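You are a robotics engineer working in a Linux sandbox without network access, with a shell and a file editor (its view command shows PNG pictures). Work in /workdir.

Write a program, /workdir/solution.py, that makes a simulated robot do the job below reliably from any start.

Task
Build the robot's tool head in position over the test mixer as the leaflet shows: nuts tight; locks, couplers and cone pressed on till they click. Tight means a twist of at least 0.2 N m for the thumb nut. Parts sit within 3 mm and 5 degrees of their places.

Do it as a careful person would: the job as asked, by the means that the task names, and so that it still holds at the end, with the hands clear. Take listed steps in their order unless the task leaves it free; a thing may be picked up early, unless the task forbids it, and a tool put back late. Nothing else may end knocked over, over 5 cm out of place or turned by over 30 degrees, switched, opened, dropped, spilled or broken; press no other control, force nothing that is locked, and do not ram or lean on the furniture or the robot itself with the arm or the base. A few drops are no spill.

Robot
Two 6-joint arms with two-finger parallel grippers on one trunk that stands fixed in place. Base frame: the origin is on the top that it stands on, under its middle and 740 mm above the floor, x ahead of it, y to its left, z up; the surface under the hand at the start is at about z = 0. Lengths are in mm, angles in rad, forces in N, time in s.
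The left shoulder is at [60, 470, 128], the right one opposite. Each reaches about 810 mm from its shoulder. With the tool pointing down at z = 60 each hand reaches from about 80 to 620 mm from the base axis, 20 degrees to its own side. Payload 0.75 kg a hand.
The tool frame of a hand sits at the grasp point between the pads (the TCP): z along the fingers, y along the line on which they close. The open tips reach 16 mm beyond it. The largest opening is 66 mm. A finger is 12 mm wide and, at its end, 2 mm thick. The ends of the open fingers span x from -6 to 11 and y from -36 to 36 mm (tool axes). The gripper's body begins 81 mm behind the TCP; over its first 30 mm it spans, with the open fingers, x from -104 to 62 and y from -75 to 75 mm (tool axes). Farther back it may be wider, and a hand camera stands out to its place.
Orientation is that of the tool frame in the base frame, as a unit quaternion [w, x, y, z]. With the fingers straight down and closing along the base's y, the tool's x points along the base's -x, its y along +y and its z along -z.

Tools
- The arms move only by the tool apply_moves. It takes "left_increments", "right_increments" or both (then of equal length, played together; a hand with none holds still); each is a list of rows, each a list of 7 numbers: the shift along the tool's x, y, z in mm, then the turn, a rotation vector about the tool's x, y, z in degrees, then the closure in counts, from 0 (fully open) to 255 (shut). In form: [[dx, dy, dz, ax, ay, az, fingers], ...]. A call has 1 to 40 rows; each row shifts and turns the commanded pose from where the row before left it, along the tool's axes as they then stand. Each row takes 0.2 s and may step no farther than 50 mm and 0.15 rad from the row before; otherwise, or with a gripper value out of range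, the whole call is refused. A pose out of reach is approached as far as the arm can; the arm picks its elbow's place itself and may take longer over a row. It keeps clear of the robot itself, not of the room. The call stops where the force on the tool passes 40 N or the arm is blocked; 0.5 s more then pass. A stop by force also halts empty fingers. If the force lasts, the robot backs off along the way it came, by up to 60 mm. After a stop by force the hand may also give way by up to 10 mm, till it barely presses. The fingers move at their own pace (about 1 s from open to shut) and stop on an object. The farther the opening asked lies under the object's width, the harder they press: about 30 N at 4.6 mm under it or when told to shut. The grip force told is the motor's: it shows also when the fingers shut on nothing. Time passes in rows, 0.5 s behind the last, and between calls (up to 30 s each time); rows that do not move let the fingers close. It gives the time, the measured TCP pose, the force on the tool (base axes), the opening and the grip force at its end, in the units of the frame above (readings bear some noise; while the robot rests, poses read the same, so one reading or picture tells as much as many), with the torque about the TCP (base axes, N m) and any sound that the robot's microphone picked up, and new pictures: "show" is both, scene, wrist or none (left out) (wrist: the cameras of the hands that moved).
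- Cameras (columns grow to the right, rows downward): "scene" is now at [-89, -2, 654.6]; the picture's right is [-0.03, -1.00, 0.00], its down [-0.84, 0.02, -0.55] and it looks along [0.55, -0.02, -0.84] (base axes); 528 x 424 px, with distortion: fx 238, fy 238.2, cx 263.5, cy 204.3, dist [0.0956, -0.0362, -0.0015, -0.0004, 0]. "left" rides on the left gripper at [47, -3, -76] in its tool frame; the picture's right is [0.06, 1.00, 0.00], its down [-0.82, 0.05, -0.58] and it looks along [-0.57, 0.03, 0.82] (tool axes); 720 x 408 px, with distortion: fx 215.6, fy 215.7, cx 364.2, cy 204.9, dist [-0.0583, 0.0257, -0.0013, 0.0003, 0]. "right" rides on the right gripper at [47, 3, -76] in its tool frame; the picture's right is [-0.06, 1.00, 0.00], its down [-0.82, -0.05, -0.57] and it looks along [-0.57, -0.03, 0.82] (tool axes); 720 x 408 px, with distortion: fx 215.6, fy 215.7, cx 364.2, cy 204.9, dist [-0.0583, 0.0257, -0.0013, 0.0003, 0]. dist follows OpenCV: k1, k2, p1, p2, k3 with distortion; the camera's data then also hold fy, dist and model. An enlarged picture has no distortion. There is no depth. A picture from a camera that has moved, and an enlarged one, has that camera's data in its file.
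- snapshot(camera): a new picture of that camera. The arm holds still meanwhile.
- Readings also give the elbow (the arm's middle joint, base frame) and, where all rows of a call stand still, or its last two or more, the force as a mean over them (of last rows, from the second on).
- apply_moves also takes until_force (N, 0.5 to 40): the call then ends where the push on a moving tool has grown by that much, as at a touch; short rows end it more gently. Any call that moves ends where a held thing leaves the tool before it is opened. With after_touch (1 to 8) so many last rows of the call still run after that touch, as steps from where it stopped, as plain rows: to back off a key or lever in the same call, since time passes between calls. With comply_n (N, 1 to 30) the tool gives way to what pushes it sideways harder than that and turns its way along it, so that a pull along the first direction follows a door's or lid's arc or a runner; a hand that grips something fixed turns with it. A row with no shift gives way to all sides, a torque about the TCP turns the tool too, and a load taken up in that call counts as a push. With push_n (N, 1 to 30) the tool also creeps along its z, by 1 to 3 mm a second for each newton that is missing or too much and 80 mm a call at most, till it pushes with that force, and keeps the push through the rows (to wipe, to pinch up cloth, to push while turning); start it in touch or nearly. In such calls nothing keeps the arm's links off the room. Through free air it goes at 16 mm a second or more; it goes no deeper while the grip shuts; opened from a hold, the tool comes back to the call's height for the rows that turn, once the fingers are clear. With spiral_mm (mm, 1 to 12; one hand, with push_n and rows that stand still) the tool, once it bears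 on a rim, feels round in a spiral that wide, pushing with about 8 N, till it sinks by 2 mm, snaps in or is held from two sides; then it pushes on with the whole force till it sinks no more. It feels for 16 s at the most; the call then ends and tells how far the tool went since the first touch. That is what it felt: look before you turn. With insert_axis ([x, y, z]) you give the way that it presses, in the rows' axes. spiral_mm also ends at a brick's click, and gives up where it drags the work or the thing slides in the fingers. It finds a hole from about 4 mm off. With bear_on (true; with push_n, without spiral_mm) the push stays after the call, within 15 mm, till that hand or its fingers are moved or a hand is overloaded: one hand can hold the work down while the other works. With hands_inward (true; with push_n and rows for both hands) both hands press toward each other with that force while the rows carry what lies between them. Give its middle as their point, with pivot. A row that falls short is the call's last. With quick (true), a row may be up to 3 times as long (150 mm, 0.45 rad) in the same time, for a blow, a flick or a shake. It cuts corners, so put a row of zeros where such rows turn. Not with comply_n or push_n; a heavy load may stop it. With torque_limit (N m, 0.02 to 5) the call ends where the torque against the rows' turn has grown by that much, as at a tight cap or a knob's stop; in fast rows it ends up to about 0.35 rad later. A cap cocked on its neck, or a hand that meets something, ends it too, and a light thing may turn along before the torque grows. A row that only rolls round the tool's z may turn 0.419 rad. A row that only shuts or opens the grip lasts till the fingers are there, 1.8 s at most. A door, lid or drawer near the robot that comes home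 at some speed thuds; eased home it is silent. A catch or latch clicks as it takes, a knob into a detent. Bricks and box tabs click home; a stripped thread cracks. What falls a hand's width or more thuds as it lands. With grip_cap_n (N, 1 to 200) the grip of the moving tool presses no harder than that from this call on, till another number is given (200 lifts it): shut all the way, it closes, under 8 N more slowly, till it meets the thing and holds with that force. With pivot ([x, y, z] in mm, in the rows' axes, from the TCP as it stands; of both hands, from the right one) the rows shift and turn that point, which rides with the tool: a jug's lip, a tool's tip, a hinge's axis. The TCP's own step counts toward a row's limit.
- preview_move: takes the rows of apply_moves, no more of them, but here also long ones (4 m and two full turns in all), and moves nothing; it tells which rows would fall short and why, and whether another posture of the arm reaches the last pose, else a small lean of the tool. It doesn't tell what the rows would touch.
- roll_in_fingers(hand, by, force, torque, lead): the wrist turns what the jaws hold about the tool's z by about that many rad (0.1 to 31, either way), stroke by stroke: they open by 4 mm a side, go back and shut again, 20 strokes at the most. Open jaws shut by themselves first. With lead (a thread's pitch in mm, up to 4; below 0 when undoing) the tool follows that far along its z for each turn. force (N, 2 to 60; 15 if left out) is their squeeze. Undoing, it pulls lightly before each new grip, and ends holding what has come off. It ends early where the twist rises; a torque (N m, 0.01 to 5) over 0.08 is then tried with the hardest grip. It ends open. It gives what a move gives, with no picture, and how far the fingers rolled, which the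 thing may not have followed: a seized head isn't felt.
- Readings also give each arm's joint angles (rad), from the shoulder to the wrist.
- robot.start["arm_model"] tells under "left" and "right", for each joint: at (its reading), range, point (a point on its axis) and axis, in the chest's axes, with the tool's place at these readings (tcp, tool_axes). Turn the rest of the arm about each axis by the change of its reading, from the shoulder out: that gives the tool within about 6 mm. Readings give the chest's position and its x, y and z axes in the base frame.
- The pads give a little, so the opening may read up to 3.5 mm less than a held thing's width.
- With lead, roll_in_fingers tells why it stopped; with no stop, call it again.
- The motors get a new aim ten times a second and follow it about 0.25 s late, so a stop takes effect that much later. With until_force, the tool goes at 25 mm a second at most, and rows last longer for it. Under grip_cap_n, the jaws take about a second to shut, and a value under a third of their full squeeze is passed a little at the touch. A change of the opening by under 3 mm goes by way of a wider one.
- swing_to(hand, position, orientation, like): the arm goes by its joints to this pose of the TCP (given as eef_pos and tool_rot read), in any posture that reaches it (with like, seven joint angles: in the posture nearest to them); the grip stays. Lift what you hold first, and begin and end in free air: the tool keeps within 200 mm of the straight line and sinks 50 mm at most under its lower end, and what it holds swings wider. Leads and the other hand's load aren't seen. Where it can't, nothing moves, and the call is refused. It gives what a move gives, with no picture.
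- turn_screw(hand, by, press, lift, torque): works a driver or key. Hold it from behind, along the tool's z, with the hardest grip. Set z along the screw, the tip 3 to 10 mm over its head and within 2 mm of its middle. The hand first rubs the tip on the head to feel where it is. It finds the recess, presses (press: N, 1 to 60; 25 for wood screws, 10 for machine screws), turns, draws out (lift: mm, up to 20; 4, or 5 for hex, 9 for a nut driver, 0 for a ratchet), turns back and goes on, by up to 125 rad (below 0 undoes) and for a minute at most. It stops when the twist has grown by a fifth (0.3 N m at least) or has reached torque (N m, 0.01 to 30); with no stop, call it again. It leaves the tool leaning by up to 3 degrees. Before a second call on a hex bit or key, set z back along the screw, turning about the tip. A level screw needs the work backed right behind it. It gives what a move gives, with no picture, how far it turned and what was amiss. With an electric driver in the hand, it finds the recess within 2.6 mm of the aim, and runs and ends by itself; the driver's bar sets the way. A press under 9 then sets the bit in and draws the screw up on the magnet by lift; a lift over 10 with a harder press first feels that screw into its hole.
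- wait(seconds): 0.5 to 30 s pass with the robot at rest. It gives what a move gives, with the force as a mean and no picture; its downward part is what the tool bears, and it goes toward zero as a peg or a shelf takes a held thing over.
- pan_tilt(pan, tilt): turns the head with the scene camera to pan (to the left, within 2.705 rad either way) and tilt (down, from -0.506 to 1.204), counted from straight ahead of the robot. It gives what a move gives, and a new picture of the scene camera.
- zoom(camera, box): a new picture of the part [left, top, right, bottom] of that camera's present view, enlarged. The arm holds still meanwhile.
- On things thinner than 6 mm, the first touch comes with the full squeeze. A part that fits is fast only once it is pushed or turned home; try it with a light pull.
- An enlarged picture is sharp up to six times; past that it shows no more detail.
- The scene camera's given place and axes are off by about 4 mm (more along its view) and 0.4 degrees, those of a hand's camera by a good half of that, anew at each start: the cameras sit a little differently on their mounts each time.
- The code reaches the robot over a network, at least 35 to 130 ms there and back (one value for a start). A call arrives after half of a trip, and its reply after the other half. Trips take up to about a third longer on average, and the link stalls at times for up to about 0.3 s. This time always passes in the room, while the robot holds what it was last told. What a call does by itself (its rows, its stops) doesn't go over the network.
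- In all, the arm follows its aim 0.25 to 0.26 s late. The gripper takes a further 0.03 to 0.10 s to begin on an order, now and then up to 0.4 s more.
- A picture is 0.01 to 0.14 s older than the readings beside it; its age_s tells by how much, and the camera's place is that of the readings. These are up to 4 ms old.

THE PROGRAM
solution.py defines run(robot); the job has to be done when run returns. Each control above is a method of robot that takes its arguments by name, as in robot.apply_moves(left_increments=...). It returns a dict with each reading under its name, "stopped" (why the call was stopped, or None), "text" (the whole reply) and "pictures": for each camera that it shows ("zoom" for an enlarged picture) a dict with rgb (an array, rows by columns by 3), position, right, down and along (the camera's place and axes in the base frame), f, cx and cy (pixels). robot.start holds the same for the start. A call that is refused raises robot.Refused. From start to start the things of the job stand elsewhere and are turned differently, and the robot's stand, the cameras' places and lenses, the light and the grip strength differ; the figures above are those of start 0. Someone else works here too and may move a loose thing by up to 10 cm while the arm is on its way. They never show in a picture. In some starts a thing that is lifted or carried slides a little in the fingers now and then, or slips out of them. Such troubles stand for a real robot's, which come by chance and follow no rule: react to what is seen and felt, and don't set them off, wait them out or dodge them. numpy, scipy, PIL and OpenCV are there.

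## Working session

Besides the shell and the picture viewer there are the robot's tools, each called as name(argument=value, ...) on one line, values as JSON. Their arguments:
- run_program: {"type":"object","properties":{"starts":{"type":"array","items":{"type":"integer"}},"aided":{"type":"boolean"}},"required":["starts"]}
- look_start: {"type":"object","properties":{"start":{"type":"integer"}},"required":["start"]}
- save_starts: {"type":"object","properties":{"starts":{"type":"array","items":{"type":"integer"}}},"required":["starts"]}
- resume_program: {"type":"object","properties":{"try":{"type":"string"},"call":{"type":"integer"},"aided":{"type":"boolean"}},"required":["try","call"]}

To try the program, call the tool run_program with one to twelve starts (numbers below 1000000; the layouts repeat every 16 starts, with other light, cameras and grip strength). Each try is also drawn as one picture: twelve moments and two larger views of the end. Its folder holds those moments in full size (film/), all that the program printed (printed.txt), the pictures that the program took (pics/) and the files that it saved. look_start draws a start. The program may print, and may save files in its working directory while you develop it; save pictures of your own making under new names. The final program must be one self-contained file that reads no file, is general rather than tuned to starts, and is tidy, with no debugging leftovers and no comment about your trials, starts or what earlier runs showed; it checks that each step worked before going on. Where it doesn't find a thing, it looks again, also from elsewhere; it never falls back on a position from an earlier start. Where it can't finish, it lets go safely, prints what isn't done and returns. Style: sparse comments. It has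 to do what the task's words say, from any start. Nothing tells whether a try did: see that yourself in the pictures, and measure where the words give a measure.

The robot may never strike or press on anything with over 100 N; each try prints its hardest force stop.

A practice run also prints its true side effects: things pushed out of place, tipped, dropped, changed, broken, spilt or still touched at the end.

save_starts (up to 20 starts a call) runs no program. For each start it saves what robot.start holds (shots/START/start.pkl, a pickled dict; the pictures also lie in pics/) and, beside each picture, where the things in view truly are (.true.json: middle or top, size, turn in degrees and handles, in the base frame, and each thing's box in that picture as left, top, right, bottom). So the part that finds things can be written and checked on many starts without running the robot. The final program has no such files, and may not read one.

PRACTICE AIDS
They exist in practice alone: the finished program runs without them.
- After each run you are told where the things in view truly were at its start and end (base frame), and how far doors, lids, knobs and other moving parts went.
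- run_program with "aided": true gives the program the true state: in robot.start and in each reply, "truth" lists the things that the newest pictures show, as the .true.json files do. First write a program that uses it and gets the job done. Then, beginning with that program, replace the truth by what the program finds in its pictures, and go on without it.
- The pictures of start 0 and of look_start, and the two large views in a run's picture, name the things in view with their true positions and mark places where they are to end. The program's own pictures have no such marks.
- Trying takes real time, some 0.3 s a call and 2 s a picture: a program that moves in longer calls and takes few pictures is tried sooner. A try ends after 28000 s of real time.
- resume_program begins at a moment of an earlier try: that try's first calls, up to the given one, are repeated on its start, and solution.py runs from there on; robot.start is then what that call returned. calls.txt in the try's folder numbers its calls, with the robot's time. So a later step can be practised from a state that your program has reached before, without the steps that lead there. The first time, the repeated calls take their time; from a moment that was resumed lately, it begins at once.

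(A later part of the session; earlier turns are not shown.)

```bash
cd /workdir; cat src/e_arm.py src/f_plan.py
```

```text
from d_survey import *  #dev


# ---------------------------------------------------------------- arms

UPPER_ARM, FOREARM, HAND = 305.9, 300.0, 199.8
JOINT_LOW = np.array([-2.2, -1.7, 0.42, -1.4, 0.3, -2.95])
JOINT_HIGH = np.array([2.2, 1.18, 2.95, 1.4, 2.12, 2.95])
AXES = 2, 1, 1, 2, 1, 2
GIVE = np.array([0, 5, 5, 25, 25, 0]) * 1e-6
WIDEST = 66.0
HANG = 0.8
DOWN = np.diag([-1.0, 1.0, -1.0])

# Sections of a finger (z; x from, to; y from, to beyond its tip's inner face) and of the rest of the hand.
FINGER_SECTIONS = (16, -1, 9.5, 0, 2), (-14, -12, 15.5, 3, 15.5), (-50, -31, 28, 4, 27), (-81, -31, 30, 4, 27)
HAND_BLOCKS = ((-22, 33, 75, -105, -81), (42, 62, 10, -100, -77), (-122, -22, 40, -150, -103),
               (-35, 45, 50, -235, -105))


def upright(yaw, lean):
    """The tool's axes when it points down and then leans toward yaw, its camera trailing."""
    return about_z(yaw) @ about_y(-lean) @ DOWN


def loft(a, b, step):
    """Points on the skin of the solid between two sections."""
    a, b = np.array(a, float), np.array(b, float)
    spans = abs(a[0] - b[0]), max(a[2] - a[1], b[2] - b[1]), max(a[4] - a[3], b[4] - b[3])
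    grid = np.stack(np.meshgrid(*(np.linspace(0, 1, int(s / step) + 2) for s in spans)), -1).reshape(-1, 3)
    t, u, v = grid[(grid % 1 == 0).any(1)].T
    z, x0, x1, y0, y1 = (a + np.outer(t, b - a)).T
    return np.c_[x0 + u * (x1 - x0), y0 + v * (y1 - y0), z]


def skin(shape, step=10):
    boxes = [(c - h, c + h) for kind, c, h, _ in shape if kind in ('block', 'rod')]
    return np.vstack([loft((a[2], a[0], b[0], a[1], b[1]), (b[2], a[0], b[0], a[1], b[1]), step) for a, b in boxes])


FINGER_PIECES = [loft(a, b, step) for a, b, step in zip(FINGER_SECTIONS, FINGER_SECTIONS[1:], (4, 7, 9))]
HAND_POINTS = np.vstack([loft((z0, x0, x1, -y, y), (z1, x0, x1, -y, y), 9 if z1 > -100 else 20)
                         for x0, x1, y, z0, z1 in HAND_BLOCKS])


def fingers(opening):
    return [(P + [0, opening / 2, 0]) * [1, s, 1] for s in SIDES for P in FINGER_PIECES]


def finger_edges(opening):
    edges = []
    for s in SIDES:
        front, back = np.array([[9.2, s * opening / 2, 16], [-0.7, s * opening / 2, 16]])
        outer = front + [0, s * 1.63, 0]
        edges += [wire(front, back), wire(outer, outer + [5.68, s * 13.73, -30]),
                  wire(back, back + [-10.77, s * 2.97, -30])]
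    return edges


class Arm:
    """Moves a hand to true poses.

    error holds what lies between the readings and the truth: joint offsets, sag, the base's and the camera's
    seat, and a rest that holds only near the present posture. A joint trails its command by an amount
    between two bounds, depending on which way it last went.
    """

    ERROR = np.r_[[0.03] * 6, 1e-5, 3e-5, 5e-5, 5e-5, 7, 7, 4, 0.003, 0.003, [0.8] * 3, [0.005] * 3,
                  [0.5] * 3, [0.003] * 3]

    def __init__(self, robot, side):
        self.robot, self.side = robot, side
        sign = 1 if side == 'left' else -1
        self.shoulder = np.array([60.0, sign * 470, 128])
        self.rest = pose((270, sign * 560, 290), DOWN)
        self.camera = Camera(robot, side)
        self.error, self.cov = np.zeros(len(self.ERROR)), np.diag(self.ERROR ** 2)
        self.error[6:8] = -1.5e-5, -4e-5
        self.trail = np.array([(-2.5, -8, -13, -2.5, -3, -1.5), (2, 5, 2, 2, 2, 2.5)]) / 1000
        self.q, self.counts, self.load, self.held, self.calibrated = None, 0, None, None, False
        self.added, self.sounds, self.idle_twists = np.zeros(6), [], [0.06]
        self.note(robot.start)
        self.command = self.read
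        self.mount = inv(self.read) @ Picture(robot.start['pictures'][side]).cam
        self.mount[:3, 3] = 47, -3 * sign, -76
        self.given_mount = self.mount

    def links(self, q):
        """The frames of the six joints, the last one moved out to the TCP."""
        frames, T = [], pose(self.shoulder)
        for angle, axis, length in zip(q, AXES, (0, 0, UPPER_ARM, FOREARM, 0, HAND)):
            T = T @ pose((0, 0, length), spin(np.eye(3)[axis] * angle))
            frames.append(T)
        return frames

    def joints(self, T):
        wrist = T[:3, 3] - HAND * T[:3, 2] - self.shoulder
        bend = np.arccos(np.clip((wrist @ wrist - UPPER_ARM ** 2 - FOREARM ** 2) / (2 * UPPER_ARM * FOREARM), -1, 1))
        turn = np.arctan2(wrist[1], wrist[0])
        dip = np.arctan2(norm(wrist[:2]), wrist[2]) - np.arctan2(FOREARM * np.sin(bend), UPPER_ARM + FOREARM * np.cos(bend))
        M = (spin([0, 0, turn]) @ spin([0, dip + bend, 0])).T @ T[:3, :3]
        return np.array([turn, dip, bend, np.arctan2(M[1, 2], M[0, 2]), np.arccos(np.clip(M[2, 2], -1, 1)),
                         np.arctan2(M[2, 1], -M[2, 0])])

    def levers(self, q, along):
        """The levers on the joints of a weight on the tool's axis."""
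        frames = self.links(q)
        axes = np.array([F[:3, axis] for F, axis in zip(frames, AXES)])
        arms = carry(frames[5], (0, 0, along)) - np.array(frames)[:, :3, 3]
        return axes[:, 0] * arms[:, 1] - axes[:, 1] * arms[:, 0]

    def bent(self, q, error):
        return error[:6] + np.r_[0, error[6:10], 0] * self.levers(q, -90)

    def ends(self, error):
        base = pose(self.shoulder) @ twist(np.r_[error[10:15], 0]) @ pose(-self.shoulder)
        return base, twist(error[15:21] + error[21:])

    def truly(self, error):
        base, tip = self.ends(error)
        return base @ self.links(self.q + self.bent(self.q, error))[5] @ tip

    def readings_for(self, T):
        base, tip = self.ends(self.error)
        q = self.joints(inv(base) @ T @ inv(tip))
        return q - self.bent(q, self.error)

    def slack(self, T):
        """How far the nearest joint would be from its limit."""
        base, tip = self.ends(self.error)
        q = self.joints(inv(base) @ T @ inv(tip))
        if q[2] < 0.05:
            return -1.0
        q = q - self.error[:6]
        return min((q - JOINT_LOW).min(), (JOINT_HIGH - q).min())

    def overreach(self, T):
        """By how many degrees the tool has to lean outward for its point to be within reach."""
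        base, tip = self.ends(self.error)
        wrist = carry(inv(base) @ T @ inv(tip), (0, 0, -HAND)) - self.shoulder
        span = (UPPER_ARM + FOREARM) * np.cos((JOINT_LOW[2] + self.error[2] + 0.07) / 2)
        return max(0.0, norm(wrist) - span) / 2.7

    def within_reach(self, T):
        out = T[:2, 3] - self.shoulder[:2]
        lean = np.radians(min(25, self.overreach(T)))
        return pose(T[:3, 3], spin(np.array([out[1], -out[0], 0]) / norm(out) * lean) @ T[:3, :3])

    def note(self, reply):
        w, x, y, z = reply[self.side + '_tool_rot']
        self.reply, self.opening = reply, reply[self.side + '_gripper_width']
        self.force = np.array(reply[self.side + '_wrist_force'])
        self.sounds += re.findall(r'\w+', ' '.join(re.findall(r'heard:(.*)', reply['text'])))
        self.note_pose(pose(reply[self.side + '_eef_pos'], Rotation.from_quat([x, y, z, w]).as_matrix()))

    def note_pose(self, read):
        self.read, q = read, self.joints(read)
        if self.q is not None:
            keep = np.r_[np.ones(21), np.full(6, 0.97 * np.exp(-norm(q - self.q) / 0.6))]
            self.error = self.error * keep
            self.cov = self.cov * np.outer(keep, keep) + np.diag((1 - keep ** 2) * self.ERROR ** 2)
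        self.q = q
        self.tool = self.truly(self.error)

    @property
    def part(self):
        return self.tool @ self.held

    @property
    def weight(self):
        return self.load.kind.weight if self.load else 0.0

    @property
    def twist(self):
        """The torque with which the last joint turns the tool, its friction included."""
        return float(-self.read[:3, 2] @ self.reply[self.side + '_wrist_torque'])

    def swing(self, T):
        p, (x, y, z, w) = T[:3, 3].round(1), Rotation.from_matrix(T[:3, :3]).as_quat().round(3).tolist()
        self.note(self.robot.swing_to(hand=self.side, position=p.tolist(), orientation=[w, x, y, z]))
        self.command, self.added = pose(p, Rotation.from_quat([x, y, z, w]).as_matrix()), np.zeros(6)

    def restart(self):
        """After a stop the robot counts from the measured pose, and adds the arm's sag by itself."""
        self.command, self.added = self.read, self.bounds(self.q, 0).mean(0)

    def regain(self):
        if self.added.any():
            self.swing(self.links(self.joints(self.command) + self.added)[5])

    def took(self, reply):
        """Notes a reply, and tells whether the call went as it was asked."""
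        self.note(reply)
        stopped, short = reply['stopped'], 'out of reach' in reply['text']
        if stopped or short:
            self.restart()
        DEV.reply(self, reply)  #dev
        if self.load and (self.opening < self.load.kind.width - 8 or stopped and 'left the' in stopped):
            name, self.load = self.load.kind.name, None
            raise Trouble(f'the {name} slipped from the fingers')
        return not (stopped or short)

    def send(self, commands, **how):
        rows = []
        for T in commands:
            step = twist_of(inv(self.command) @ T)
            shift, turn = step[:3].round(1), np.degrees(step[3:]).round(2)  # the robot's own resolution
            rows.append([*shift.tolist(), *turn.tolist(), self.counts])
            self.command = self.command @ pose(shift, spin(np.radians(turn)))
        return self.took(self.robot.apply_moves(**{self.side + '_increments': rows}, **how))

    def go(self, *goals, step=24.0, touching=False, **how):
        """Goes straight from one pose to the next, and tells whether it got through without a stop."""
        q, last = self.q, self.tool
        lead, commands, command = self.joints(self.command) + self.added - q, [], self.command
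        for goal in map(self.within_reach, goals):
            if self.slack(goal) < -0.08:
                raise Trouble(f'a pose is beyond the {self.side} arm')
            n = int(max(norm(goal[:3, 3] - last[:3, 3]) / step, norm(turn_of(inv(last) @ goal)) / 0.1)) + 1
            for i in range(n):
                ahead = self.readings_for(between(last, goal, (i + 1) / n))
                lead, q = np.clip(lead + 15 * (ahead - q), *self.bounds(ahead, self.weight)), ahead
                aim = self.links(q + lead - self.added)[5]
                gap = twist_of(inv(command) @ aim)
                parts = int(max(norm(gap[:3]) / 48, norm(gap[3:]) / 0.145)) + 1
                commands += [between(command, aim, (k + 1) / parts) for k in range(parts)]
                command = aim
            last = goal
        commands.append(command)
        for i in range(0, len(commands), 40):
            if not self.send(commands[i:i + 40], **how):
                return False
        if not touching:
            self.learn_trail(lead, q + lead - self.q)
        DEV.went(self, goals[-1], lead, q)  #dev
        return True

    def bounds(self, q, weight):
        reach = UPPER_ARM * np.sin(q[1]) + FOREARM * np.sin(q[1] + q[2])
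        return self.trail - np.outer((8.7e-5, 1.7e-5), np.eye(6)[1]) * reach + weight * GIVE * self.levers(q, 15)

    def learn_trail(self, lead, seen):
        low, high = self.bounds(self.q, self.weight)
        share = (lead - low) / (high - low)
        heavy = np.array([0, 1, 1, 0, 0, 0])
        rates = np.where(heavy, 0.35 * np.array([share < 0.1, share > 0.9]), 0.2)
        self.trail = self.trail + rates * np.clip(seen - lead, -0.01, 0.01)
        self.trail[0] = np.minimum(self.trail[0], self.trail[1] - 0.003)

    def move(self, *goals, **how):
        if not self.go(*goals, **how):
            raise Trouble(f'the {self.side} arm was held up: {self.reply["stopped"] or "out of reach"}')

    def miss(self, goal, points):
        """How far points of the tool are from where the goal has them: sideways at most, and upward."""
        off = np.atleast_2d(carry(self.tool, points) - carry(goal, points))
        return norm(off[:, :2], axis=1).max(), off[:, 2].mean()

    def settle(self, goal, points, within, tries=5):
        """Comes down to the pose, till the given points of the tool are that near their places sideways."""
        for attempt in range(tries):
            aside, high = self.miss(goal, points)
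            if aside < within * (1 + 0.15 * attempt) and abs(high) < 2:
                return
            self.move(*([raised(goal, 4)] if high < 3 else []), goal, step=8)
        aside, high = self.miss(goal, points)
        if aside > within + 2.5 or abs(high) > 4.5:
            raise Trouble(f'the {self.side} hand does not get to its place')

    def roll(self, angle, pivot, **how):
        """Turns the tool about a line along its z, and tells whether it got through.

        Shoulder and elbow hang meanwhile, or their friction would pull on what the hand screws down.
        """
        q = self.joints(self.command)
        q[1:3] = (self.q + [1 - HANG, HANG] @ self.bounds(self.q, 0) - self.added)[1:3]
        n = int(abs(angle) / 0.14) + 1
        turns = [pose(pivot, spin([0, 0, angle * i / n])) @ pose(-pivot) for i in range(n + 1)]
        return self.send([self.links(q)[5] @ turn for turn in turns], **how)

    def open_to(self, opening, **how):
        counts = int(round(255 * (1 - np.clip(opening, 0, WIDEST) / WIDEST)))
        if counts != self.counts:
            self.counts = counts
            self.send([self.command], **how)

    def points(self, T, opening, load=None):
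        """Points on the hand, on the underside of the forearm and on a load, with the tool at T."""
        elbow, wrist = (F[:3, 3] for F in self.links(self.joints(T))[2:4])
        forearm = np.linspace(elbow, wrist, 20)[:, None] + [(i, j, -35) for i in (-20, 0, 20) for j in (-20, 0, 20)]
        own = np.vstack([*fingers(opening), HAND_POINTS, *([] if load is None else [load])])
        return np.vstack([carry(T, own), forearm.reshape(-1, 3)])

    def picture(self, points=None):
        pic = self.camera.take(None if points is None else carry(inv(self.tool @ self.mount), points))
        self.note_pose(pic.cam @ inv(self.given_mount))
        pic.cam = self.tool @ self.mount
        pic.mask = pic.covered([carry(self.tool, P[P[:, 2] > -62]) for P in fingers(self.opening)], 0.012 * pic.f)
        return pic

    def find_fingers(self, opening):
        """Measures where the camera sits from where it sees the fingertips."""
        self.open_to(opening)
        edges = finger_edges(self.opening)
        pic = self.camera.take(carry(inv(self.mount), [(5, s * (self.opening / 2 + 18), 10) for s in SIDES]))
        pic.cam = self.mount
        fit = Fit(pic, [(edges, np.eye(4))], [], np.eye(4), spread(3, 0), search=7)
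        DEV.fit('fingers', pic, fit, [(edges, np.eye(4))], [])  #dev
        if fit.score > 0.6:
            self.mount = inv(fit.move) @ self.mount
        return fit.score > 0.6

    def observe(self, pic, things, others, loose=None, least=0.45, trusted=0.0):
        """Lays things on a picture of this hand's camera, and corrects the arm's model and a loose thing by it.

        A fit that scores less than trusted is tried again without regard to the model.
        """
        frame, placed, cov = pose(things[0].middle), [t.placed for t in things], self.cov
        pic.cam = self.tool @ self.mount

        def seeming(error):
            return inv(frame) @ self.tool @ inv(self.truly(error)) @ frame

        A = np.array([twist_of(seeming(self.error + d)) / d.sum() for d in np.diag(self.ERROR / 100)]).T
        own = loose.cov if loose else np.zeros((6, 6))
        prior = A @ cov @ A.T + own
        sd, size = np.sqrt(np.diag(prior)), things[0].kind.radius
        guesses = [np.eye(6)[5] * sd[5] * k for k in ((0, -1.3, 1.3) if sd[5] * size > 3 else (0,))]
        fit = Fit(pic, placed, others, frame, prior, search=3 + 3 * sd[:3].max(),
                  reach=np.clip(1.5 * sd[3:].max() * size, 1.5, 8), guesses=guesses)
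        if fit.score < trusted:
            guesses = [fit.x + (0, 0, 0, a, b, 0) for a, b in ((0, 0), (0.05, 0), (-0.05, 0), (0, 0.05), (0, -0.05))]
            free = Fit(pic, placed, others, frame, spread(25, 5), search=10, reach=4, guesses=guesses)
            if free.score > max(0.6, fit.score + 0.05) and free.count > 150:
                for doubt in 0.001 * 3.0 ** np.arange(7):
                    if free.x @ inv(prior + free.cov) @ free.x > 12:
                        cov = self.cov + doubt * np.diag(self.ERROR ** 2)
                        prior = A @ cov @ A.T + own
                fit = Fit(pic, placed, others, frame, prior, reach=0.5, guesses=[free.x])
        DEV.fit(things[0].kind.name, pic, fit, placed, others)  #dev
        if fit.score < least or fit.x @ inv(prior) @ fit.x > 80:
            return False
        gain, own_gain = cov @ A.T @ inv(prior), own @ inv(prior)
        error, shift = self.error, np.zeros(6)
        for _ in range(3):
            rest = twist_of(twist(fit.x) @ inv(seeming(error) @ twist(shift)))
            error, shift = error + gain @ rest, shift + own_gain @ rest
        self.error, self.cov = error, cov - gain @ (prior - fit.cov) @ gain.T
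        self.tool = self.truly(error)
        pic.cam = self.tool @ self.mount
        if loose:
            loose.T = frame @ twist(shift) @ inv(frame) @ loose.T
            loose.cov = own - 0.8 * own_gain @ (prior - fit.cov) @ own_gain.T
        return True
from e_arm import *  #dev


# ---------------------------------------------------------------- planning

ROOM_LOW, ROOM_HIGH = np.array([-200, -800]), np.array([900, 800])
MARGINS = 2, 5, 9, 20
TRAVEL, HEADROOM = 3, 15
LEANS = 0, 10, 20, 30, 40, -15, -30
PAD = np.array([3.0, 0, 12])
ALIKE = np.array([30, 30, 30, 0.2, 0.2, 0.5])
ROBOT_PARTS = [rod(0, 0, 100, 0, 30), rod(0, 0, 64, 0, 700),
               *(part for s in SIDES for part in (rod(60, s * 470, 200, 0, 85), rod(60, s * 470, 144, 0, 180)))]


class Room:
    """Height maps of all that stands on the table, widened by each of the margins."""

    def __init__(self, strangers, solids):
        self.maps = []
        solids = sorted([*solids, *hulls(ROBOT_PARTS)], key=lambda P: P[:, 2].max())
        for margin, unknown in zip(MARGINS, strangers):
            heights = np.zeros(unknown.shape, np.float32)
            for P in solids:
                hull = cv2.convexHull((P[:, :2] - ROOM_LOW)[:, ::-1].round().astype(np.int32))
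                cv2.fillConvexPoly(heights, hull, P[:, 2].max())
                cv2.polylines(heights, [hull], True, P[:, 2].max(), 2 * margin)
            self.maps.append(np.maximum(heights, unknown))

    def under(self, level, P):
        x, y = np.clip((P[:, :2] - ROOM_LOW).round().astype(int), 0, ROOM_HIGH - ROOM_LOW - 1).T
        return self.maps[level][x, y]

    def lift(self, P, level=TRAVEL):
        """How far the points have to be raised to pass safely over everything."""
        return max(0.0, (self.under(level, P) + HEADROOM - P[:, 2]).max())

    def blocks(self, P):
        return (self.under(0, P) > P[:, 2] + 3).sum() > 5

    def roominess(self, P):
        """How many of the margins the points keep; the lowest of them may come close to what is below."""
        rise = 0.25 * (P[:, 2] - P[:, 2].min())
        for level, margin in enumerate(MARGINS):
            if (self.under(level, P) + np.minimum(margin, rise) - 0.5 > P[:, 2]).any():
                return level
        return len(MARGINS)


def turns(kind):
    return [pose(R=about_z(a)) for a in np.arange(0, 360, 360 / kind.ways if kind.ways else 15)]


def grips(kind):
    """Poses of the tool in a part's axes, with their leans."""
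    pad = PAD * [0.2, 1, 1] if kind.fastens == 'thread' else PAD
    own = cKDTree(skin(kind.shape, 4))
    for lean in LEANS:
        for yaw in ((0,), (90, -90), (90,))[kind.ways]:
            G = pose(R=upright(yaw, lean)) @ pose(-pad)
            G = raised(G, kind.tips - carry(G, FINGER_PIECES[0])[:, 2].min())
            if own.query(carry(G, HAND_POINTS))[0].min() > 6:
                yield G, lean


def pokes(kind):
    """Poses of the tool, in a round part's axes, that put the shut fingertips on its top."""
    for lean in LEANS:
        yield pose((-0.15 * kind.face[0] * np.sign(lean), 0, kind.height), upright(0, lean)) @ pose((-4, 0, -16.5)), lean


def opening_for(kind):
    return min(WIDEST, kind.width + 11)


def from_base(arm, P):
    """How far the points are from where the robot stops short of its own base."""
    low = P[P[:, 2] < 90]
    return (norm(low[:, :2] - arm.shoulder[:2], axis=1) - 116 + 0.5 * np.maximum(25 - low[:, 2], 0)).min(initial=99)


def above(arm, T, height):
    """The pose from which the hand comes down to T; it slants in where the arm's base is near."""
    out = T[:3, 3] - arm.shoulder
    slope = 0.5 * np.clip((175 - norm(out[:2])) / 25, 0, 1) * (T[2, 3] < 60)
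    return pose(np.r_[slope * min(height, 60) * out[:2] / norm(out[:2]), height]) @ T


def posture_cost(arm, T):
    slack = arm.slack(T)
    q = arm.joints(T)
    return 10 * max(0, 0.3 - slack) + 3 * max(0, 1 - q[2]) + 0.25 * abs(q[5]) if slack > 0.03 else np.inf


def beside(arm, room, T, opening, load):
    """The nearest pose beside T from which the hand can rise over everything, or None."""
    P = arm.points(T, opening, load)
    for far in (20, 45):
        for a in np.radians(np.arange(0, 360, 45)):
            shift = far * np.array([np.cos(a), np.sin(a), 0])
            S = pose(shift) @ T
            if (arm.overreach(raised(S, room.lift(P + shift))) < 10 and arm.slack(S) > 0
                    and all(room.lift(P + share * shift, 0) < HEADROOM - 5 for share in (0.25, 0.5, 0.75, 1))):
                return S
    return None


def room_cost(arm, room, T, opening, load, rise):
    """How awkward a pose is to come down to and to leave, or infinity."""
    P = arm.points(T, opening)
    roomy, base = room.roominess(P), from_base(arm, P)
    if not roomy or base < -3:
        return np.inf
    lift = room.lift(arm.points(T, opening, load)) if base > 25 else 80
    if arm.overreach(raised(T, lift)) > 15 and beside(arm, room, raised(T, rise), opening, load) is not None:
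        lift, roomy = rise, 1
    top = above(arm, T, max(rise + 20, lift))
    low, high = arm.overreach(above(arm, T, rise)), arm.overreach(top)
    if low > 3 or high > 15 or arm.slack(arm.within_reach(top)) < 0:
        return np.inf
    if base <= 25 and not room.roominess(arm.points(above(arm, T, 30), opening)):
        return np.inf
    return (0, 4, 1.5, 0.5, 0)[roomy] + 2 * low + high / 3 + max(0, 20 - base) / 3


def best_pose(arm, room, kind, T, G, rise, opening, banned=()):
    """The cost of the best way to hold a part with grip G where it stands at T, and the part's pose for it."""
    load = carry(inv(G), skin(kind.shape))
    options = [T @ turn for turn in turns(kind)]
    costs = [posture_cost(arm, P @ G) + sum(4 for B in banned if norm(twist_of(inv(B) @ P @ G) / ALIKE) < 1)
             for P in options]
    best = np.inf, None
    for i in np.argsort(costs):
        if costs[i] < best[0]:
            cost = costs[i] + room_cost(arm, room, options[i] @ G, opening, load, rise)
            if cost < best[0]:
                best = cost, options[i]
    return best


def route(arm, room, goal):
    """Poses that lead the hand and its load over everything to the goal."""
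    load = carry(arm.held, skin(arm.load.kind.shape)) if arm.load else None
    ends = arm.tool, goal

    def clear_of_tall(T):
        hemmed = arm.overreach(raised(T, room.lift(arm.points(T, arm.opening, load)))) > 15
        S = beside(arm, room, T, arm.opening, load) if hemmed else None
        return T if S is None else S

    start, goal = map(clear_of_tall, ends)
    qa, qb = arm.joints(start), arm.joints(goal)
    n = int(max(norm(goal[:3, 3] - start[:3, 3]) / 20, np.abs(qb - qa).max() / 0.085)) + 2
    shares = np.linspace(0, 1, n)

    def lift_for(T):
        lift = room.lift(arm.points(T, arm.opening, load))
        if arm.overreach(raised(T, lift)):
            lift += room.lift(arm.points(arm.within_reach(raised(T, lift)), arm.opening, load))
        return lift

    best = None
    for bow, ahead in (0, 0), (-50, 0), (50, 0), (50, 1), (-110, 0), (110, 0), (110, 1), (-110, 1), (-180, 0):
        poses = []
        for s in shares:
            p = start[:3, 3] + s * (goal[:3, 3] - start[:3, 3])
            out = np.eye(3)[0] if ahead else (p - arm.shoulder) * [1, 1, 0]
            poses.append(pose(p + bow * np.sin(np.pi * s) * out / norm(out), arm.links(qa + s * (qb - qa))[5][:3, :3]))
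        z = np.array([T[2, 3] for T in poses])
        need = z + [lift_for(T) for T in poses]
        need = np.array([need[max(0, i - 1):i + 2].max() if 0 < i < n - 1 else need[i] for i in range(n)])
        need = np.minimum(np.maximum.accumulate(need), np.maximum.accumulate(need[::-1])[::-1])
        poses = [raised(T, dz) for T, dz in zip(poses, need - z)]
        near = min(norm(T[:2, 3] - arm.shoulder[:2]) for T in poses[1:])
        cost = need.max() + 0.2 * abs(bow) + 3 * max(0, 170 - near) + 3 * max(map(arm.overreach, poses))
        if min(arm.slack(arm.within_reach(T)) for T in poses) > -0.06 and (best is None or cost < best[0]):
            best = cost, poses
        if best and best[0] < max(need[0], need[-1]) + 20 + 0.2 * abs(bow):
            break
    if best is None:
        raise Trouble(f'the {arm.side} arm finds no free way')
    poses = [ends[0], *([] if start is ends[0] else [start]), *best[1], goal, *([] if goal is ends[1] else [ends[1]])]
    legs = np.diff([T[:3, 3] for T in poses], axis=0)
    legs /= norm(legs, axis=1, keepdims=True) + 1e-6
    sharp = np.r_[norm(np.diff(legs, axis=0), axis=1) > 0.8, False]
    return [T for T, corner in zip(poses[1:], sharp) for _ in range(1 + corner)]
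```

```bash
cd /workdir; cat src/g_table.py src/h_hands.py
```

```text
from f_plan import *  #dev


# ---------------------------------------------------------------- the table

WANTED = (FINGER, FINGER, SENSOR, SENSOR, COUPLER, COUPLER, PLATE, BODY, BAR, VIAL, CONE, LOCK, LOCK, NUT, NUT,
          SLEEVE, SLEEVE)
TABLE_LOW, TABLE_HIGH = np.array([0, -720]), np.array([700, 720])
Hold = namedtuple('Hold', 'cost arm grip at')
Carry = namedtuple('Carry', 'cost arm grip start end')


def on_table(p):
    return 20 < p[0] < 620 and abs(p[1]) < 660 and norm([p[0] - 60, abs(p[1]) - 470]) > 108 and norm(p[:2]) > 60


class Table:
    """What stands where. The dock, as it is first seen, anchors all other places."""

    def __init__(self, robot):
        self.robot, self.head = robot, Camera(robot, 'scene')
        self.dock = self.tray = self.strangers = None
        self.loose, self.built = [], []
        self.gazes = cycle([(0.0, 1.0), (0.08, 1.05), (-0.08, 0.95)])

    @property
    def surveyed(self):
        return self.strangers is not None

    @property
    def assembly(self):
        return [self.dock, *self.built]

    @property
    def things(self):
        return [t for t in (self.dock, self.tray, *self.built, *self.loose) if t]

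    def missing(self):
        kinds = list(WANTED)
        for thing in self.loose + self.built:
            kinds.remove(thing.kind)
        return kinds

    def room(self, *without):
        return Room(self.strangers, [P for t in self.things if t not in without for P in t.solids])

    def others(self, *without):
        near = without[0].T[:2, 3]
        return [t.placed for t in self.things if t not in without and norm(t.T[:2, 3] - near) < 150 + t.kind.radius]

    def add_missing(self, pictures, low, high):
        """Looks in the pictures for the parts whose places are not known."""
        top = TopView(pictures, np.maximum(low, TABLE_LOW), np.minimum(high, TABLE_HIGH))
        tray = self.tray.T[:2, 3]
        over_tray = TopView(pictures, tray - 180, tray + 180)
        for kind in self.missing():
            T = None
            if kind.sunk:
                T = over_tray.find(kind, self.things, lambda p: norm(p[:2] - tray) < 110, TRAY_TOP - kind.sunk)
            if T is None:
                T = top.find(kind, self.things, on_table)
            if T is not None:
                self.loose.append(Thing(kind, T))
                DEV.say('found', kind.name, T[:3, 3], yaw_of(T))  #dev

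    def survey(self):
        """Finds the things with the head's camera; the arms have to be out of its view."""
        pan, tilt = next(self.gazes)
        self.robot.pan_tilt(pan=pan, tilt=tilt)
        whole = self.head.take()
        tiles = [carry(inv(whole.cam), cube((270, y, 0), np.array([190, 120, 0]))) for y in (-380, 380, 0)]
        pictures = [whole, *(self.head.take(tile) for tile in tiles)]
        if not self.tray:
            top = TopView(pictures, TABLE_LOW, TABLE_HIGH)
            self.dock = self.dock or self.fixture(top, DOCK)
            self.tray = self.fixture(top, TRAY)
        before, self.loose = self.loose, [t for t in self.loose if t.T[2, 3] > TRAY_TOP]
        self.add_missing(pictures, TABLE_LOW, TABLE_HIGH)
        for old in [t for t in before if t not in self.loose]:
            same = [t for t in self.loose if t.kind is old.kind and norm(t.T[:3, 3] - old.T[:3, 3]) < 7]
            if same:
                self.loose.remove(same[0])
            if same or old.kind in self.missing():
                self.loose.append(old)
        unknown = TopView(pictures, ROOM_LOW, ROOM_HIGH).strangers(self.things)
        self.strangers = [cv2.dilate(unknown, np.ones((2 * margin + 1,) * 2)) for margin in MARGINS]

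    def fixture(self, top, kind):
        T = top.find(kind, self.things, on_table)
        if T is None:
            raise Trouble(f'the {kind.name} is not to be seen')
        DEV.say('found', kind.name, T[:3, 3], yaw_of(T))  #dev
        return Thing(kind, T)

    def spots(self, room, kind, arms):
        """Free places to set a part down, those first that both arms reach best."""
        foot = skin(kind.shape)
        places = [pose((x, y, 0), about_z(yaw)) for x in range(110, 440, 25) for y in range(-400, 401, 25)
                  for yaw in (range(0, 360 // kind.ways, 45) if kind.ways else (0,))]
        free = [T for T in places if not room.under(TRAVEL, carry(T, foot)).any()]
        return sorted(free, key=lambda T: max(abs(norm(T[:2, 3] - arm.shoulder[:2]) - 330) for arm in arms)
                      + max(0, 165 - norm(T[:2, 3])))

    def spot_for(self, arm):
        """A free place for the part in this hand."""
        kind, room = arm.load.kind, self.room()
        for spot in self.spots(room, kind, [arm]):
            cost, at = best_pose(arm, room, kind, spot, inv(arm.held), 40, opening_for(kind))
            if cost < 4:
                return at
        raise Trouble(f'there is no room for the {kind.name}')

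    def plan(self, arms, thing, seat, banned):
        """The cheapest way to carry a thing to its seat, or else to a free spot from where it gets there."""
        kind, room = thing.kind, self.room(thing)

        def holds(T, rise, leaning, choices):
            found = []
            for arm, (G, lean) in choices:
                cost, at = best_pose(arm, room, kind, T, G, rise, opening_for(kind), banned)
                found.append(Hold(cost + leaning * (lean / 15) ** 2 if lean else cost, arm, G, at))
            return found

        def best_carry(starts, ends):
            return min((Carry(a.cost + b.cost, a.arm, a.grip, a.at, b.at) for a, b in zip(starts, ends)),
                       key=lambda c: c.cost)

        choices = [(arm, grip) for grip in grips(kind) for arm in arms]
        picks = holds(thing.T, max(40, thing.caught + 6), 0.2, choices)
        puts = holds(seat, kind.entry + 4, np.inf if kind.fastens == 'thread' else 0.8, choices)
        best = best_carry(picks, puts)
        DEV.log('  plan', kind.name, 'picks', np.array([h.cost for h in picks]), 'puts', np.array([h.cost for h in puts]))  #dev
        first, second = (min(range(len(choices)), key=lambda i: side[i].cost) for side in (picks, puts))
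        least = picks[first].cost + puts[second].cost + 3
        if best.cost > least + 1:
            for spot in self.spots(room, kind, [choices[first][0], choices[second][0]])[:40]:
                stops = holds(spot, 40, 0.2, choices)
                leg = best_carry(picks, stops)
                cost = leg.cost + best_carry(stops, puts).cost + 3
                if cost < best.cost:
                    best = leg._replace(cost=cost)
                if best.cost < least + 1:
                    break
        return best
from g_table import *  #dev


# ---------------------------------------------------------------- looking and handling

class Hands:
    def __init__(self, robot):
        self.robot, self.table = robot, Table(robot)
        self.arms = [Arm(robot, 'right'), Arm(robot, 'left')]

    def heard(self, sound):
        return sum(arm.sounds.count(sound) for arm in self.arms)

    def park(self, arm):
        if norm(arm.tool[:3, 3] - arm.rest[:3, 3]) > 40:
            self.travel(arm, arm.rest)

    def travel(self, arm, goal):
        if goal is not arm.rest:
            self.park(self.arms[arm is self.arms[0]])
        arm.regain()
        arm.move(*route(arm, self.table.room(), goal), step=30)

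    def viewpoint(self, arm, point, swing=0):
        """A pose from which the hand's camera overlooks the point."""
        toward = point[:2] - arm.shoulder[:2]
        yaw = np.degrees(np.arctan2(toward[1], toward[0])) + swing
        room = self.table.room()
        for back in (30, 70, 110, 150, 190, 230):
            T = pose((*point[:2], max(190, point[2] + 90)), about_z(yaw)) @ pose((-back, 0, 0), DOWN)
            T = raised(T, room.lift(arm.points(T, WIDEST)))
            if arm.slack(T) > 0.15 and norm(T[:2, 3] - arm.shoulder[:2]) > 190:
                return T
        return None

    def overlook(self, point):
        """Takes the nearer hand to where it sees the point."""
        arm = self.arms[int(point[1] > 0)]
        goal = self.viewpoint(arm, point)
        if goal is None:
            return None
        self.travel(arm, goal)
        arm.open_to(WIDEST)
        return arm

    def calibrate(self, arm):
        """Learns how the arm truly stands, from views of the large things."""
        table = self.table
        if not any(arm.find_fingers(opening) for opening in (40, 55, 25)):
            raise Trouble(f"the {arm.side} hand's camera does not make out the fingers")
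        arm.open_to(WIDEST)
        large = [t for t in table.things if t.kind.radius > 60 and t is not table.dock and t.kind is not BAR]
        near = min(large, key=lambda t: norm(t.T[:3, 3] - arm.shoulder))
        seen = 0
        for mark, swing in (near, 0), (table.dock, 0), (table.dock, 45), (table.dock, -45), (near, -60), (near, 60):
            goal = self.viewpoint(arm, mark.middle, swing)
            if goal is not None:
                self.travel(arm, goal)
                pic = arm.picture(cube(mark.middle, np.array([1, 1, 0]) * (mark.kind.radius + (0 if seen else 60))))
                seen += arm.observe(pic, [mark], table.others(mark), None if mark is table.dock else mark,
                                    trusted=mark.kind.radius > 100)
        if seen < 3:
            raise Trouble(f"the {arm.side} hand's camera does not make out the things")
        arm.calibrated = True

    def search(self):
        """Looks with the hands' cameras for parts that the head's camera does not find."""
        behind_dock = carry(self.table.dock.T, [(90, -100, 0), (90, 100, 0)])
        for point in *behind_dock, *(np.array([x, y, 0.0]) for y in (-250, -500, 250, 500, 0) for x in (420, 200)):
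            if self.table.missing() and (arm := self.overlook(point)):
                self.table.add_missing([arm.picture()], point[:2] - 220, point[:2] + 220)

    def sight(self, arm, thing, margin):
        pic = arm.picture(cube(thing.middle, np.ptp(np.vstack(thing.solids), axis=0) / 2 + [margin, margin, 0]))
        if not arm.observe(pic, [thing], self.table.others(thing), thing):
            self.table.loose.remove(thing)
            raise Trouble(f'the {thing.kind.name} is not where it was')

    def sight_load(self, arm, pic):
        """Corrects where the part sits in the fingers."""
        load, frame = [(arm.load.kind.shape, arm.part)], arm.tool @ pose(PAD)
        others = [t.placed for t in self.table.assembly]
        snug = Fit(pic, load, others, frame, spread((0.6, 0.4, 0.4), (0.4, 0.7, 0.5)), search=2)
        slid = Fit(pic, load, others, frame, spread((3, 0.4, 4), (0.4, 8, 0.5)), search=10, reach=3)
        fit = slid if slid.score > snug.score + 0.2 and slid.count > 40 else snug
        DEV.log('  slid', slid.score, slid.x * [1, 1, 1, 57.3, 57.3, 57.3], 'snug', snug.score)  #dev
        DEV.fit('held ' + arm.load.kind.name, pic, fit, load, others)  #dev
        if np.abs(fit.x * [1, 1, 1, 57.3, 57.3, 57.3]).max() > 1.5: DEV.say('SLID', fit.score, fit.x * [1, 1, 1, 57.3, 57.3, 57.3])  #dev
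        if fit.score > 0.4:
            arm.held = inv(arm.tool) @ fit.move @ arm.part

    def close_look(self, arm):
        kind = arm.load.kind
        pic = arm.picture(np.vstack([carry(arm.part, kind.corners), cube(carry(arm.part, (0, 0, -15)), 35)]))
        self.sight_load(arm, pic)
        return pic

    def sight_assembly(self, arm, pic, extra):
        things = self.table.assembly
        return arm.observe(pic, things, [*self.table.others(*things), *extra], least=0.35, trusted=0.6)

    def pick(self, thing, way):
        arm, kind = way.arm, thing.kind
        grip = inv(thing.T) @ way.start @ way.grip
        over = kind.face[2] - kind.tips
        self.travel(arm, above(arm, thing.T @ grip, over + 50))
        arm.open_to(opening_for(kind))
        self.sight(arm, thing, 40)
        arm.move(above(arm, thing.T @ grip, over + 7), step=15)
        self.sight(arm, thing, 12)
        arm.settle(above(arm, thing.T @ grip, over + 7), PAD, 1.5)
        arm.move(thing.T @ grip, step=6)
        arm.settle(thing.T @ grip, PAD, 1.2, tries=2)
        arm.open_to(0)
        DEV.say('gripped', kind.name, arm.opening)  #dev
        self.table.loose.remove(thing)
        if not -5 < arm.opening - kind.width < 2:
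            self.let_go(arm, kind)
            raise Trouble(f'the fingers did not close well on the {kind.name}')
        off = twist_of(pose(-PAD) @ inv(arm.tool) @ thing.T @ grip @ pose(PAD)) * [1, 0, 1, 0, 1, 0]
        arm.load, arm.held = thing, pose(PAD) @ twist(off) @ pose(-PAD) @ inv(way.grip)
        DEV.log('  off', off * [1, 1, 1, 57.3, 57.3, 57.3])  #dev
        arm.move(above(arm, arm.tool, thing.caught + 6), step=5)
        arm.move(above(arm, arm.tool, 45), step=12)

    def let_go(self, arm, kind):
        arm.load = None
        arm.open_to(opening_for(kind))
        arm.go(above(arm, arm.tool, kind.face[2] - kind.tips + 12), step=8)

    def set_down(self, arm, spot):
        kind = arm.load.kind
        self.travel(arm, raised(spot, 16) @ inv(arm.held))
        self.close_look(arm)
        arm.go(raised(spot, -2) @ inv(arm.held), step=4, touching=True)
        self.table.loose.append(Thing(kind, pose((*arm.part[:2, 3], 0), about_z(yaw_of(arm.part)))))
        self.let_go(arm, kind)
```

```bash
cd /workdir; cat src/i_mount.py src/j_job.py
```

```text
from h_hands import *  #dev


# ---------------------------------------------------------------- mounting

STROKE, TIGHT = 1.4, 0.26


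def pair(x, y, z):
    return [(x, s * y, z) for s in SIDES]


def height(arm, seat):
    return arm.part[2, 3] - seat[2, 3]


class Fitter(Hands):
    def mount(self, arm, seat):
        """Puts the held part on its seat."""
        kind, clicks = arm.load.kind, self.heard('snap')
        for _ in range(5):
            self.line_up(arm, seat)
            if self.insert(arm, seat):
                break
            self.withdraw(arm, seat)
        else:
            raise Trouble(f'the {kind.name} does not go in')
        if kind.fastens == 'click':
            self.press(arm, seat @ inv(arm.held), clicks)
        arm.go(raised(arm.tool, 0.5), step=3, touching=True)
        self.let_go(arm, kind)
        thing = self.inspect(arm, kind, seat)
        if thing not in self.table.built:
            raise Trouble(f'the {kind.name} did not stay on its seat')
        thing.fast |= self.heard('snap') > clicks and kind.fastens == 'click'

    def line_up(self, arm, seat):
        """Brings the held part to just over its mate."""
        kind = arm.load.kind
        hover = raised(seat, kind.entry + 20) @ inv(arm.held)
        asides = [(45, 90), (45, -90)] if kind.face[0] > 45 else [(0, 0)]
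        views = [pose(hover[:3, :2] @ aside * [1, 1, 0]) @ hover for aside in asides]
        seen = False
        for view in sorted(views, key=lambda T: norm(T[:3, 3] - arm.tool[:3, 3])):
            if arm.overreach(view) < 15:
                self.travel(arm, view)
                pic = arm.picture(None if kind.ways else cube(seat[:3, 3], 70))
                self.sight_load(arm, pic)
                seen |= self.sight_assembly(arm, pic, [(kind.shape, arm.part)])
        if not seen:
            raise Trouble('the dock is not to be seen')
        if arm.slack(seat @ inv(arm.held)) < 0 or self.table.room().blocks(arm.points(seat @ inv(arm.held), kind.width)):
            raise Trouble(f'the {kind.name} has slid too far in the fingers')
        if len(asides) > 1:
            self.travel(arm, raised(seat, kind.entry + 20) @ inv(arm.held))
        arm.move(raised(seat, kind.entry + 6) @ inv(arm.held), step=8)
        pic = self.close_look(arm)
        if len(asides) == 1:
            self.sight_assembly(arm, pic, [(kind.shape, arm.part)])
        feet = pair(0, 0.4 * kind.face[1] if kind.radius > 40 else 0, 0)
        arm.settle(raised(seat, kind.entry + 4) @ inv(arm.held), carry(arm.held, feet), 0.6)

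    def insert(self, arm, seat):
        """Lowers the held part to where it rests, and tells whether it got there."""
        kind = arm.load.kind
        rest = THREAD if kind.fastens == 'thread' else 0
        for force in (10, 14, 17):
            self.lower(arm, seat, rest - 3)
            DEV.say('lowered', kind.name, arm.part[:3, 3] - seat[:3, 3])  #dev
            if height(arm, seat) > rest + 2.5:
                down = arm.read[:3, :3].T @ (0, 0, -1)
                arm.send([arm.command] * 2, push_n=force, spiral_mm=3, insert_axis=down.tolist())
                arm.restart()
                arm.regain()
                DEV.say('felt', kind.name, arm.part[:3, 3] - seat[:3, 3])  #dev
            self.close_look(arm)
            DEV.say('stands', arm.part[:3, 3] - seat[:3, 3], float(tilt_of(arm.part)))  #dev
            if not rest + 3.5 < height(arm, seat) < kind.entry - 2.5:
                break
        return height(arm, seat) <= rest + 3.5

    @staticmethod
    def lower(arm, seat, end):
        """Lowers the held part in short stages, till it is at that height over its seat or is held up."""
        aim = before = height(arm, seat)
        while True:
            now = height(arm, seat)
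            if now < aim + 5 and aim > end:
                aim = max(end, aim - 9)
            elif now < aim + 5 or now > before - 1.5:
                return
            before = now
            if not arm.go(raised(seat, aim) @ inv(arm.held), step=3, touching=True):
                return

    @staticmethod
    def withdraw(arm, seat):
        arm.go(raised(arm.tool, max(4, arm.load.kind.entry + 8 - height(arm, seat))), step=4, touching=True)

    def press(self, arm, goal, clicks):
        """Presses harder and harder on toward the goal, till something clicks."""
        for depth in range(4, 28, 3):
            if self.heard('snap') > clicks or arm.force[2] > 26 or not arm.go(raised(goal, -depth), step=2, touching=True):
                break
        DEV.say('pressed', self.heard('snap') - clicks, depth, arm.force)  #dev

    def rise_of(self, arm, kind, seat):
        """Where a part stands on or over its seat, or None."""
        pic = arm.picture(cube(carry(seat, (0, 0, kind.height / 2)), max(45, kind.radius + 10) + np.array([0, 0, kind.entry / 2])))
        if not self.sight_assembly(arm, pic, [(kind.shape, seat)]):
            raise Trouble('the dock is not to be seen')
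        others = [t.placed for t in self.table.assembly if norm(t.T[:3, 3] - seat[:3, 3]) > 1]
        best = None
        for rise in np.arange(0, kind.entry + 6, 5):
            T = raised(seat, rise)
            fit = Fit(pic, [(kind.shape, T)], others, T, spread((0.8, 0.8, 3), (1.5, 1.5, 1)), search=4)
            if fit.score > (best[0].score + 0.08 if best else 0.5):
                best = fit, T
        if best: DEV.fit('check ' + kind.name, pic, best[0], [(kind.shape, best[1])], others)  #dev
        if best: DEV.say('checked', kind.name, best[0].score, (best[0].move @ best[1])[:3, 3] - seat[:3, 3])  #dev
        return best and best[0].move @ best[1]

    def inspect(self, arm, kind, seat):
        """Notes a part that is on its seat as built, and one that is caught above it as loose."""
        T = self.rise_of(arm, kind, seat)
        if T is None:
            return None
        rise = T[2, 3] - seat[2, 3]
        if rise < 3.2 + (THREAD if kind.fastens else 0):
            self.table.built.append(thing := Thing(kind, seat))
        else:
            self.table.loose.append(thing := Thing(kind, T))
            thing.caught, thing.cov = max(0, kind.entry - rise), spread(1, 1)
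        return thing

    def reach_for(self, thing, tool_poses, opening):
        """The arm that best gets at a built part, and its pose there."""
        room = self.table.room(thing)
        holds = [Hold(cost + (lean / 15) ** 2, arm, G, at) for arm in self.arms for G, lean in tool_poses
                 for cost, at in [best_pose(arm, room, thing.kind, thing.T, G, 10, opening)]]
        best = min(holds, key=lambda h: h.cost)
        if best.cost == np.inf:
            raise Trouble(f'no hand gets at the {thing.kind.name}')
        return best.arm, best.at @ best.grip

    def push_home(self, thing):
        """Presses on a part with the fingertips."""
        arm, goal = self.reach_for(thing, list(pokes(thing.kind)), 0)
        clicks = self.heard('snap')
        self.travel(arm, raised(goal, 30))
        self.sight_assembly(arm, arm.picture(cube(thing.middle, 70)), [])
        arm.open_to(0)
        arm.settle(raised(goal, 8), PAD, 1.0)
        self.press(arm, goal, clicks)
        arm.go(raised(goal, 30), step=8)
        arm.open_to(40)
        return self.heard('snap') > clicks

    def screw(self, nut):
        """Runs a nut down and tightens it, in short strokes; tells whether it is tight on its seat."""
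        arm, _ = self.reach_for(nut, [(pose((0, 0, 22), DOWN), 0)], opening_for(NUT))
        out = nut.T[:2, 3] - arm.shoulder[:2]
        axes = upright(np.degrees(np.arctan2(out[1], out[0])), 0)
        over = pose(nut.T[:3, 3] + (0, 0, 40), axes)
        if norm(arm.tool[:3, 3] - over[:3, 3]) > 30:
            self.travel(arm, raised(over, 8))
        arm.open_to(opening_for(NUT))
        place = self.sight_nut(arm, nut, over)
        DEV.truth(arm, nut)  #dev
        for _ in range(45):
            centre = pose((*place[:2], nut.T[2, 3] + 21.5 + nut.thread / 2), axes)
            if (tight := self.stroke(arm, nut, centre)) is not None:
                break
        DEV.truth(arm, nut)  #dev
        rise = self.sight_nut(arm, nut, over)[2] - nut.T[2, 3]
        nut.thread = np.clip(nut.thread, rise - 2.5, max(0, rise - 1))
        return bool(tight) and rise < 2.5

    def sight_nut(self, arm, nut, over):
        arm.move(raised(arm.tool, max(0, over[2, 3] - arm.tool[2, 3])), over, step=8)
        T = self.rise_of(arm, NUT, nut.T)
        if T is None:
            self.table.built.remove(nut)
            raise Trouble('a nut is not on its stud')
        return T[:3, 3]

    @staticmethod
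    def stroke(arm, nut, centre):
        """One turn of the wrist with the nut in the fingers.

        Gives True once the nut bears the twist, False if it binds too early, and None while it goes on turning.
        """
        pivot = PAD * [1.3, 0, 0]
        arm.settle(centre @ pose(R=spin([0, 0, -STROKE / 2])) @ pose(-pivot), pivot + pair(0, 10, 0), 1.0, tries=3)
        arm.open_to(0)
        held, first, borne, going = carry(arm.tool, pivot), arm.q[5], 0, True
        while going and borne < 2 and (rest := first + STROKE - arm.q[5]) > 0.1:
            before, free = arm.q[5], 2 * np.pi * nut.thread - 1
            if free > 0.2:
                going = arm.roll(min(rest, free), pivot, torque_limit=0.2)
                arm.idle_twists.append(arm.twist)
            else:
                going = arm.roll(0.05 if borne else 0.12, pivot)
                borne += arm.twist - np.median(arm.idle_twists) > TIGHT
            nut.thread -= (arm.q[5] - before) / (2 * np.pi)
            going &= abs(arm.opening - NUT.width) < 3 and norm(carry(arm.tool, pivot) - held) < 4
            DEV.say('twist', arm.opening, float(nut.thread), float(arm.q[5]), arm.twist, carry(arm.tool, pivot) - centre[:3, 3])  #dev
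        arm.open_to(opening_for(NUT))
        if not going or borne == 2:
            return bool(going)
        arm.roll(first - arm.q[5], pivot)
        return None
from i_mount import *  #dev


# ---------------------------------------------------------------- the job

# The leaflet's steps: the part, what it goes on, and its seats on that.
STEPS = [
    (VIAL, DOCK, [(0, 0, CUP_FLOOR)]),
    (PLATE, DOCK, [(0, 0, POST_TOP)]),
    (FINGER, PLATE, pair(0, SLOTS, -36)),
    (LOCK, DOCK, pair(0, PINS, POST_TOP + 10)),
    (BODY, PLATE, [(0, 0, 10)]),
    (SENSOR, BODY, pair(*SENSOR_PORTS, 20.4)),
    (COUPLER, BODY, pair(*AIR_PORTS, 26.5)),
    (SLEEVE, PLATE, pair(0, STUDS, 44)),
    (BAR, PLATE, [(0, 0, 64)]),
    (NUT, PLATE, pair(0, STUDS, 72)),
    (CONE, BAR, [(0, 0, 8)]),
]
ATTEMPTS = 7


class Job(Fitter):
    def __init__(self, robot):
        super().__init__(robot)
        self.banned, self.pops, self.tried_seat = [], 0, None

    def prepare(self):
        if not self.table.surveyed:
            for arm in self.arms:
                arm.swing(arm.rest)
            self.table.survey()
        for arm in self.arms:
            if not arm.calibrated:
                self.calibrate(arm)
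        self.search()

    def seats(self, parent, places):
        """The seats of a step that are still empty."""
        base = next(t for t in self.table.assembly if t.kind is parent)
        seats = [pose(carry(base.T, p), self.table.dock.T[:3, :3]) for p in places]
        return [T for T in seats if all(norm(t.T[:3, 3] - T[:3, 3]) > 4 for t in self.table.built)]

    def advance(self, kind, seats):
        """Takes one part of the kind to its seat, or nearer to it."""
        things = [t for t in self.table.loose if t.kind is kind]
        if not things:
            raise Trouble(f'no {kind.name} is to be seen')
        ways = [[self.table.plan(self.arms, t, seat, self.banned) for seat in seats] for t in things]
        order = min(permutations(range(len(seats)), len(things)),
                    key=lambda order: sum(min(row[k].cost, 99) for row, k in zip(ways, order)))
        thing, way = min(((t, row[k]) for t, row, k in zip(things, ways, order)), key=lambda o: o[1].cost)
        if way.cost == np.inf:
            raise Trouble(f'no hand gets at the {kind.name}')
        DEV.say('carry', kind.name, way.arm.side, way.cost, thing.T[:3, 3], way.end[:3, 3], 'lean', float(180 - tilt_of(way.grip)))  #dev
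        self.banned.append(way.start @ way.grip)
        self.pick(thing, way)
        self.banned[-1] = way.end @ way.grip
        if way.end[2, 3] > 0:
            self.tried_seat = kind, way.end
            self.mount(way.arm, way.end)
            self.tried_seat = None
        else:
            self.set_down(way.arm, way.end)
        self.banned.pop()

    def fasten(self):
        """Tightens or presses on what is not fast yet, and presses on again what may have come off."""
        for thing in self.table.built:
            if not thing.fast:
                thing.fast = self.screw(thing) if thing.kind.fastens == 'thread' else self.push_home(thing)
                if not thing.fast:
                    raise Trouble(f'the {thing.kind.name} is not fast')
        off = self.heard('pop') - self.pops
        for thing in self.table.built:
            if off > 0 and thing.kind.fastens == 'click':
                off -= self.push_home(thing)
        self.pops = self.heard('pop')

    def clear_hand(self, arm):
        """Puts down what the hand holds, and takes it to its resting place."""
        if arm.load:
            kind = arm.load.kind
            if self.tried_seat and norm(arm.part[:2, 3] - self.tried_seat[1][:2, 3]) < 12:
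                self.withdraw(arm, self.tried_seat[1])
            self.set_down(arm, self.table.spot_for(arm))
        if norm(arm.tool[:3, 3] - arm.rest[:3, 3]) > 40:
            arm.go(above(arm, arm.tool, np.clip(130 - arm.tool[2, 3], 20, 80)), step=10)
            self.park(arm)

    def recover(self):
        if not self.table.surveyed:
            return
        for arm in self.arms:
            self.clear_hand(arm)
        self.table.survey()
        if self.tried_seat and self.tried_seat[0] in self.table.missing():
            kind, seat = self.tried_seat
            if arm := self.overlook(carry(seat, (0, 0, kind.height))):
                self.inspect(arm, kind, seat)
        self.tried_seat = None
        if all(arm.calibrated for arm in self.arms):
            self.search()

    def do_step(self, kind, parent, places):
        self.fasten()
        while seats := self.seats(parent, places):
            self.advance(kind, seats)
            self.fasten()

    def persist(self, action, *args):
        """Tries an action again and again, each time with empty hands and after a new look."""
        for attempt in range(ATTEMPTS):
            try:
                if attempt:
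                    self.recover()
                return action(*args)
            except (Trouble, self.robot.Refused) as trouble:
                DEV.say('TROUBLE', trouble)  #dev
                if attempt == ATTEMPTS - 1:
                    raise

    def build(self):
        first = DEV.load(self, DEV.resume, globals()) if DEV.resume else None  #dev
        if first is not None: self.prepare = lambda: None  #dev
        self.persist(self.prepare)
        for step in STEPS:
            if STEPS.index(step) < (first or 0): continue  #dev
            DEV.save(self, STEPS.index(step))  #dev
            if STEPS.index(step) >= DEV.stop: break  #dev
            self.persist(self.do_step, *step)

    def leave(self):
        for arm in self.arms * 2:
            with suppress(Trouble, self.robot.Refused):
                self.clear_hand(arm)

    def undone(self):
        done = [t.kind for t in self.table.built if t.fast]
        return [f'{len(places) - done.count(kind)} {kind.name}' for kind, _, places in STEPS
                if done.count(kind) < len(places)]


def run(robot):
    robot = DEV.start(robot, globals())  #dev
    job = Job(robot)
    try:
        job.build()
    except (Trouble, robot.Refused) as trouble:
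        print(f'Stopped because {trouble}. Not mounted or not fast:', ', '.join(job.undone()) or 'nothing')
    job.leave()
```

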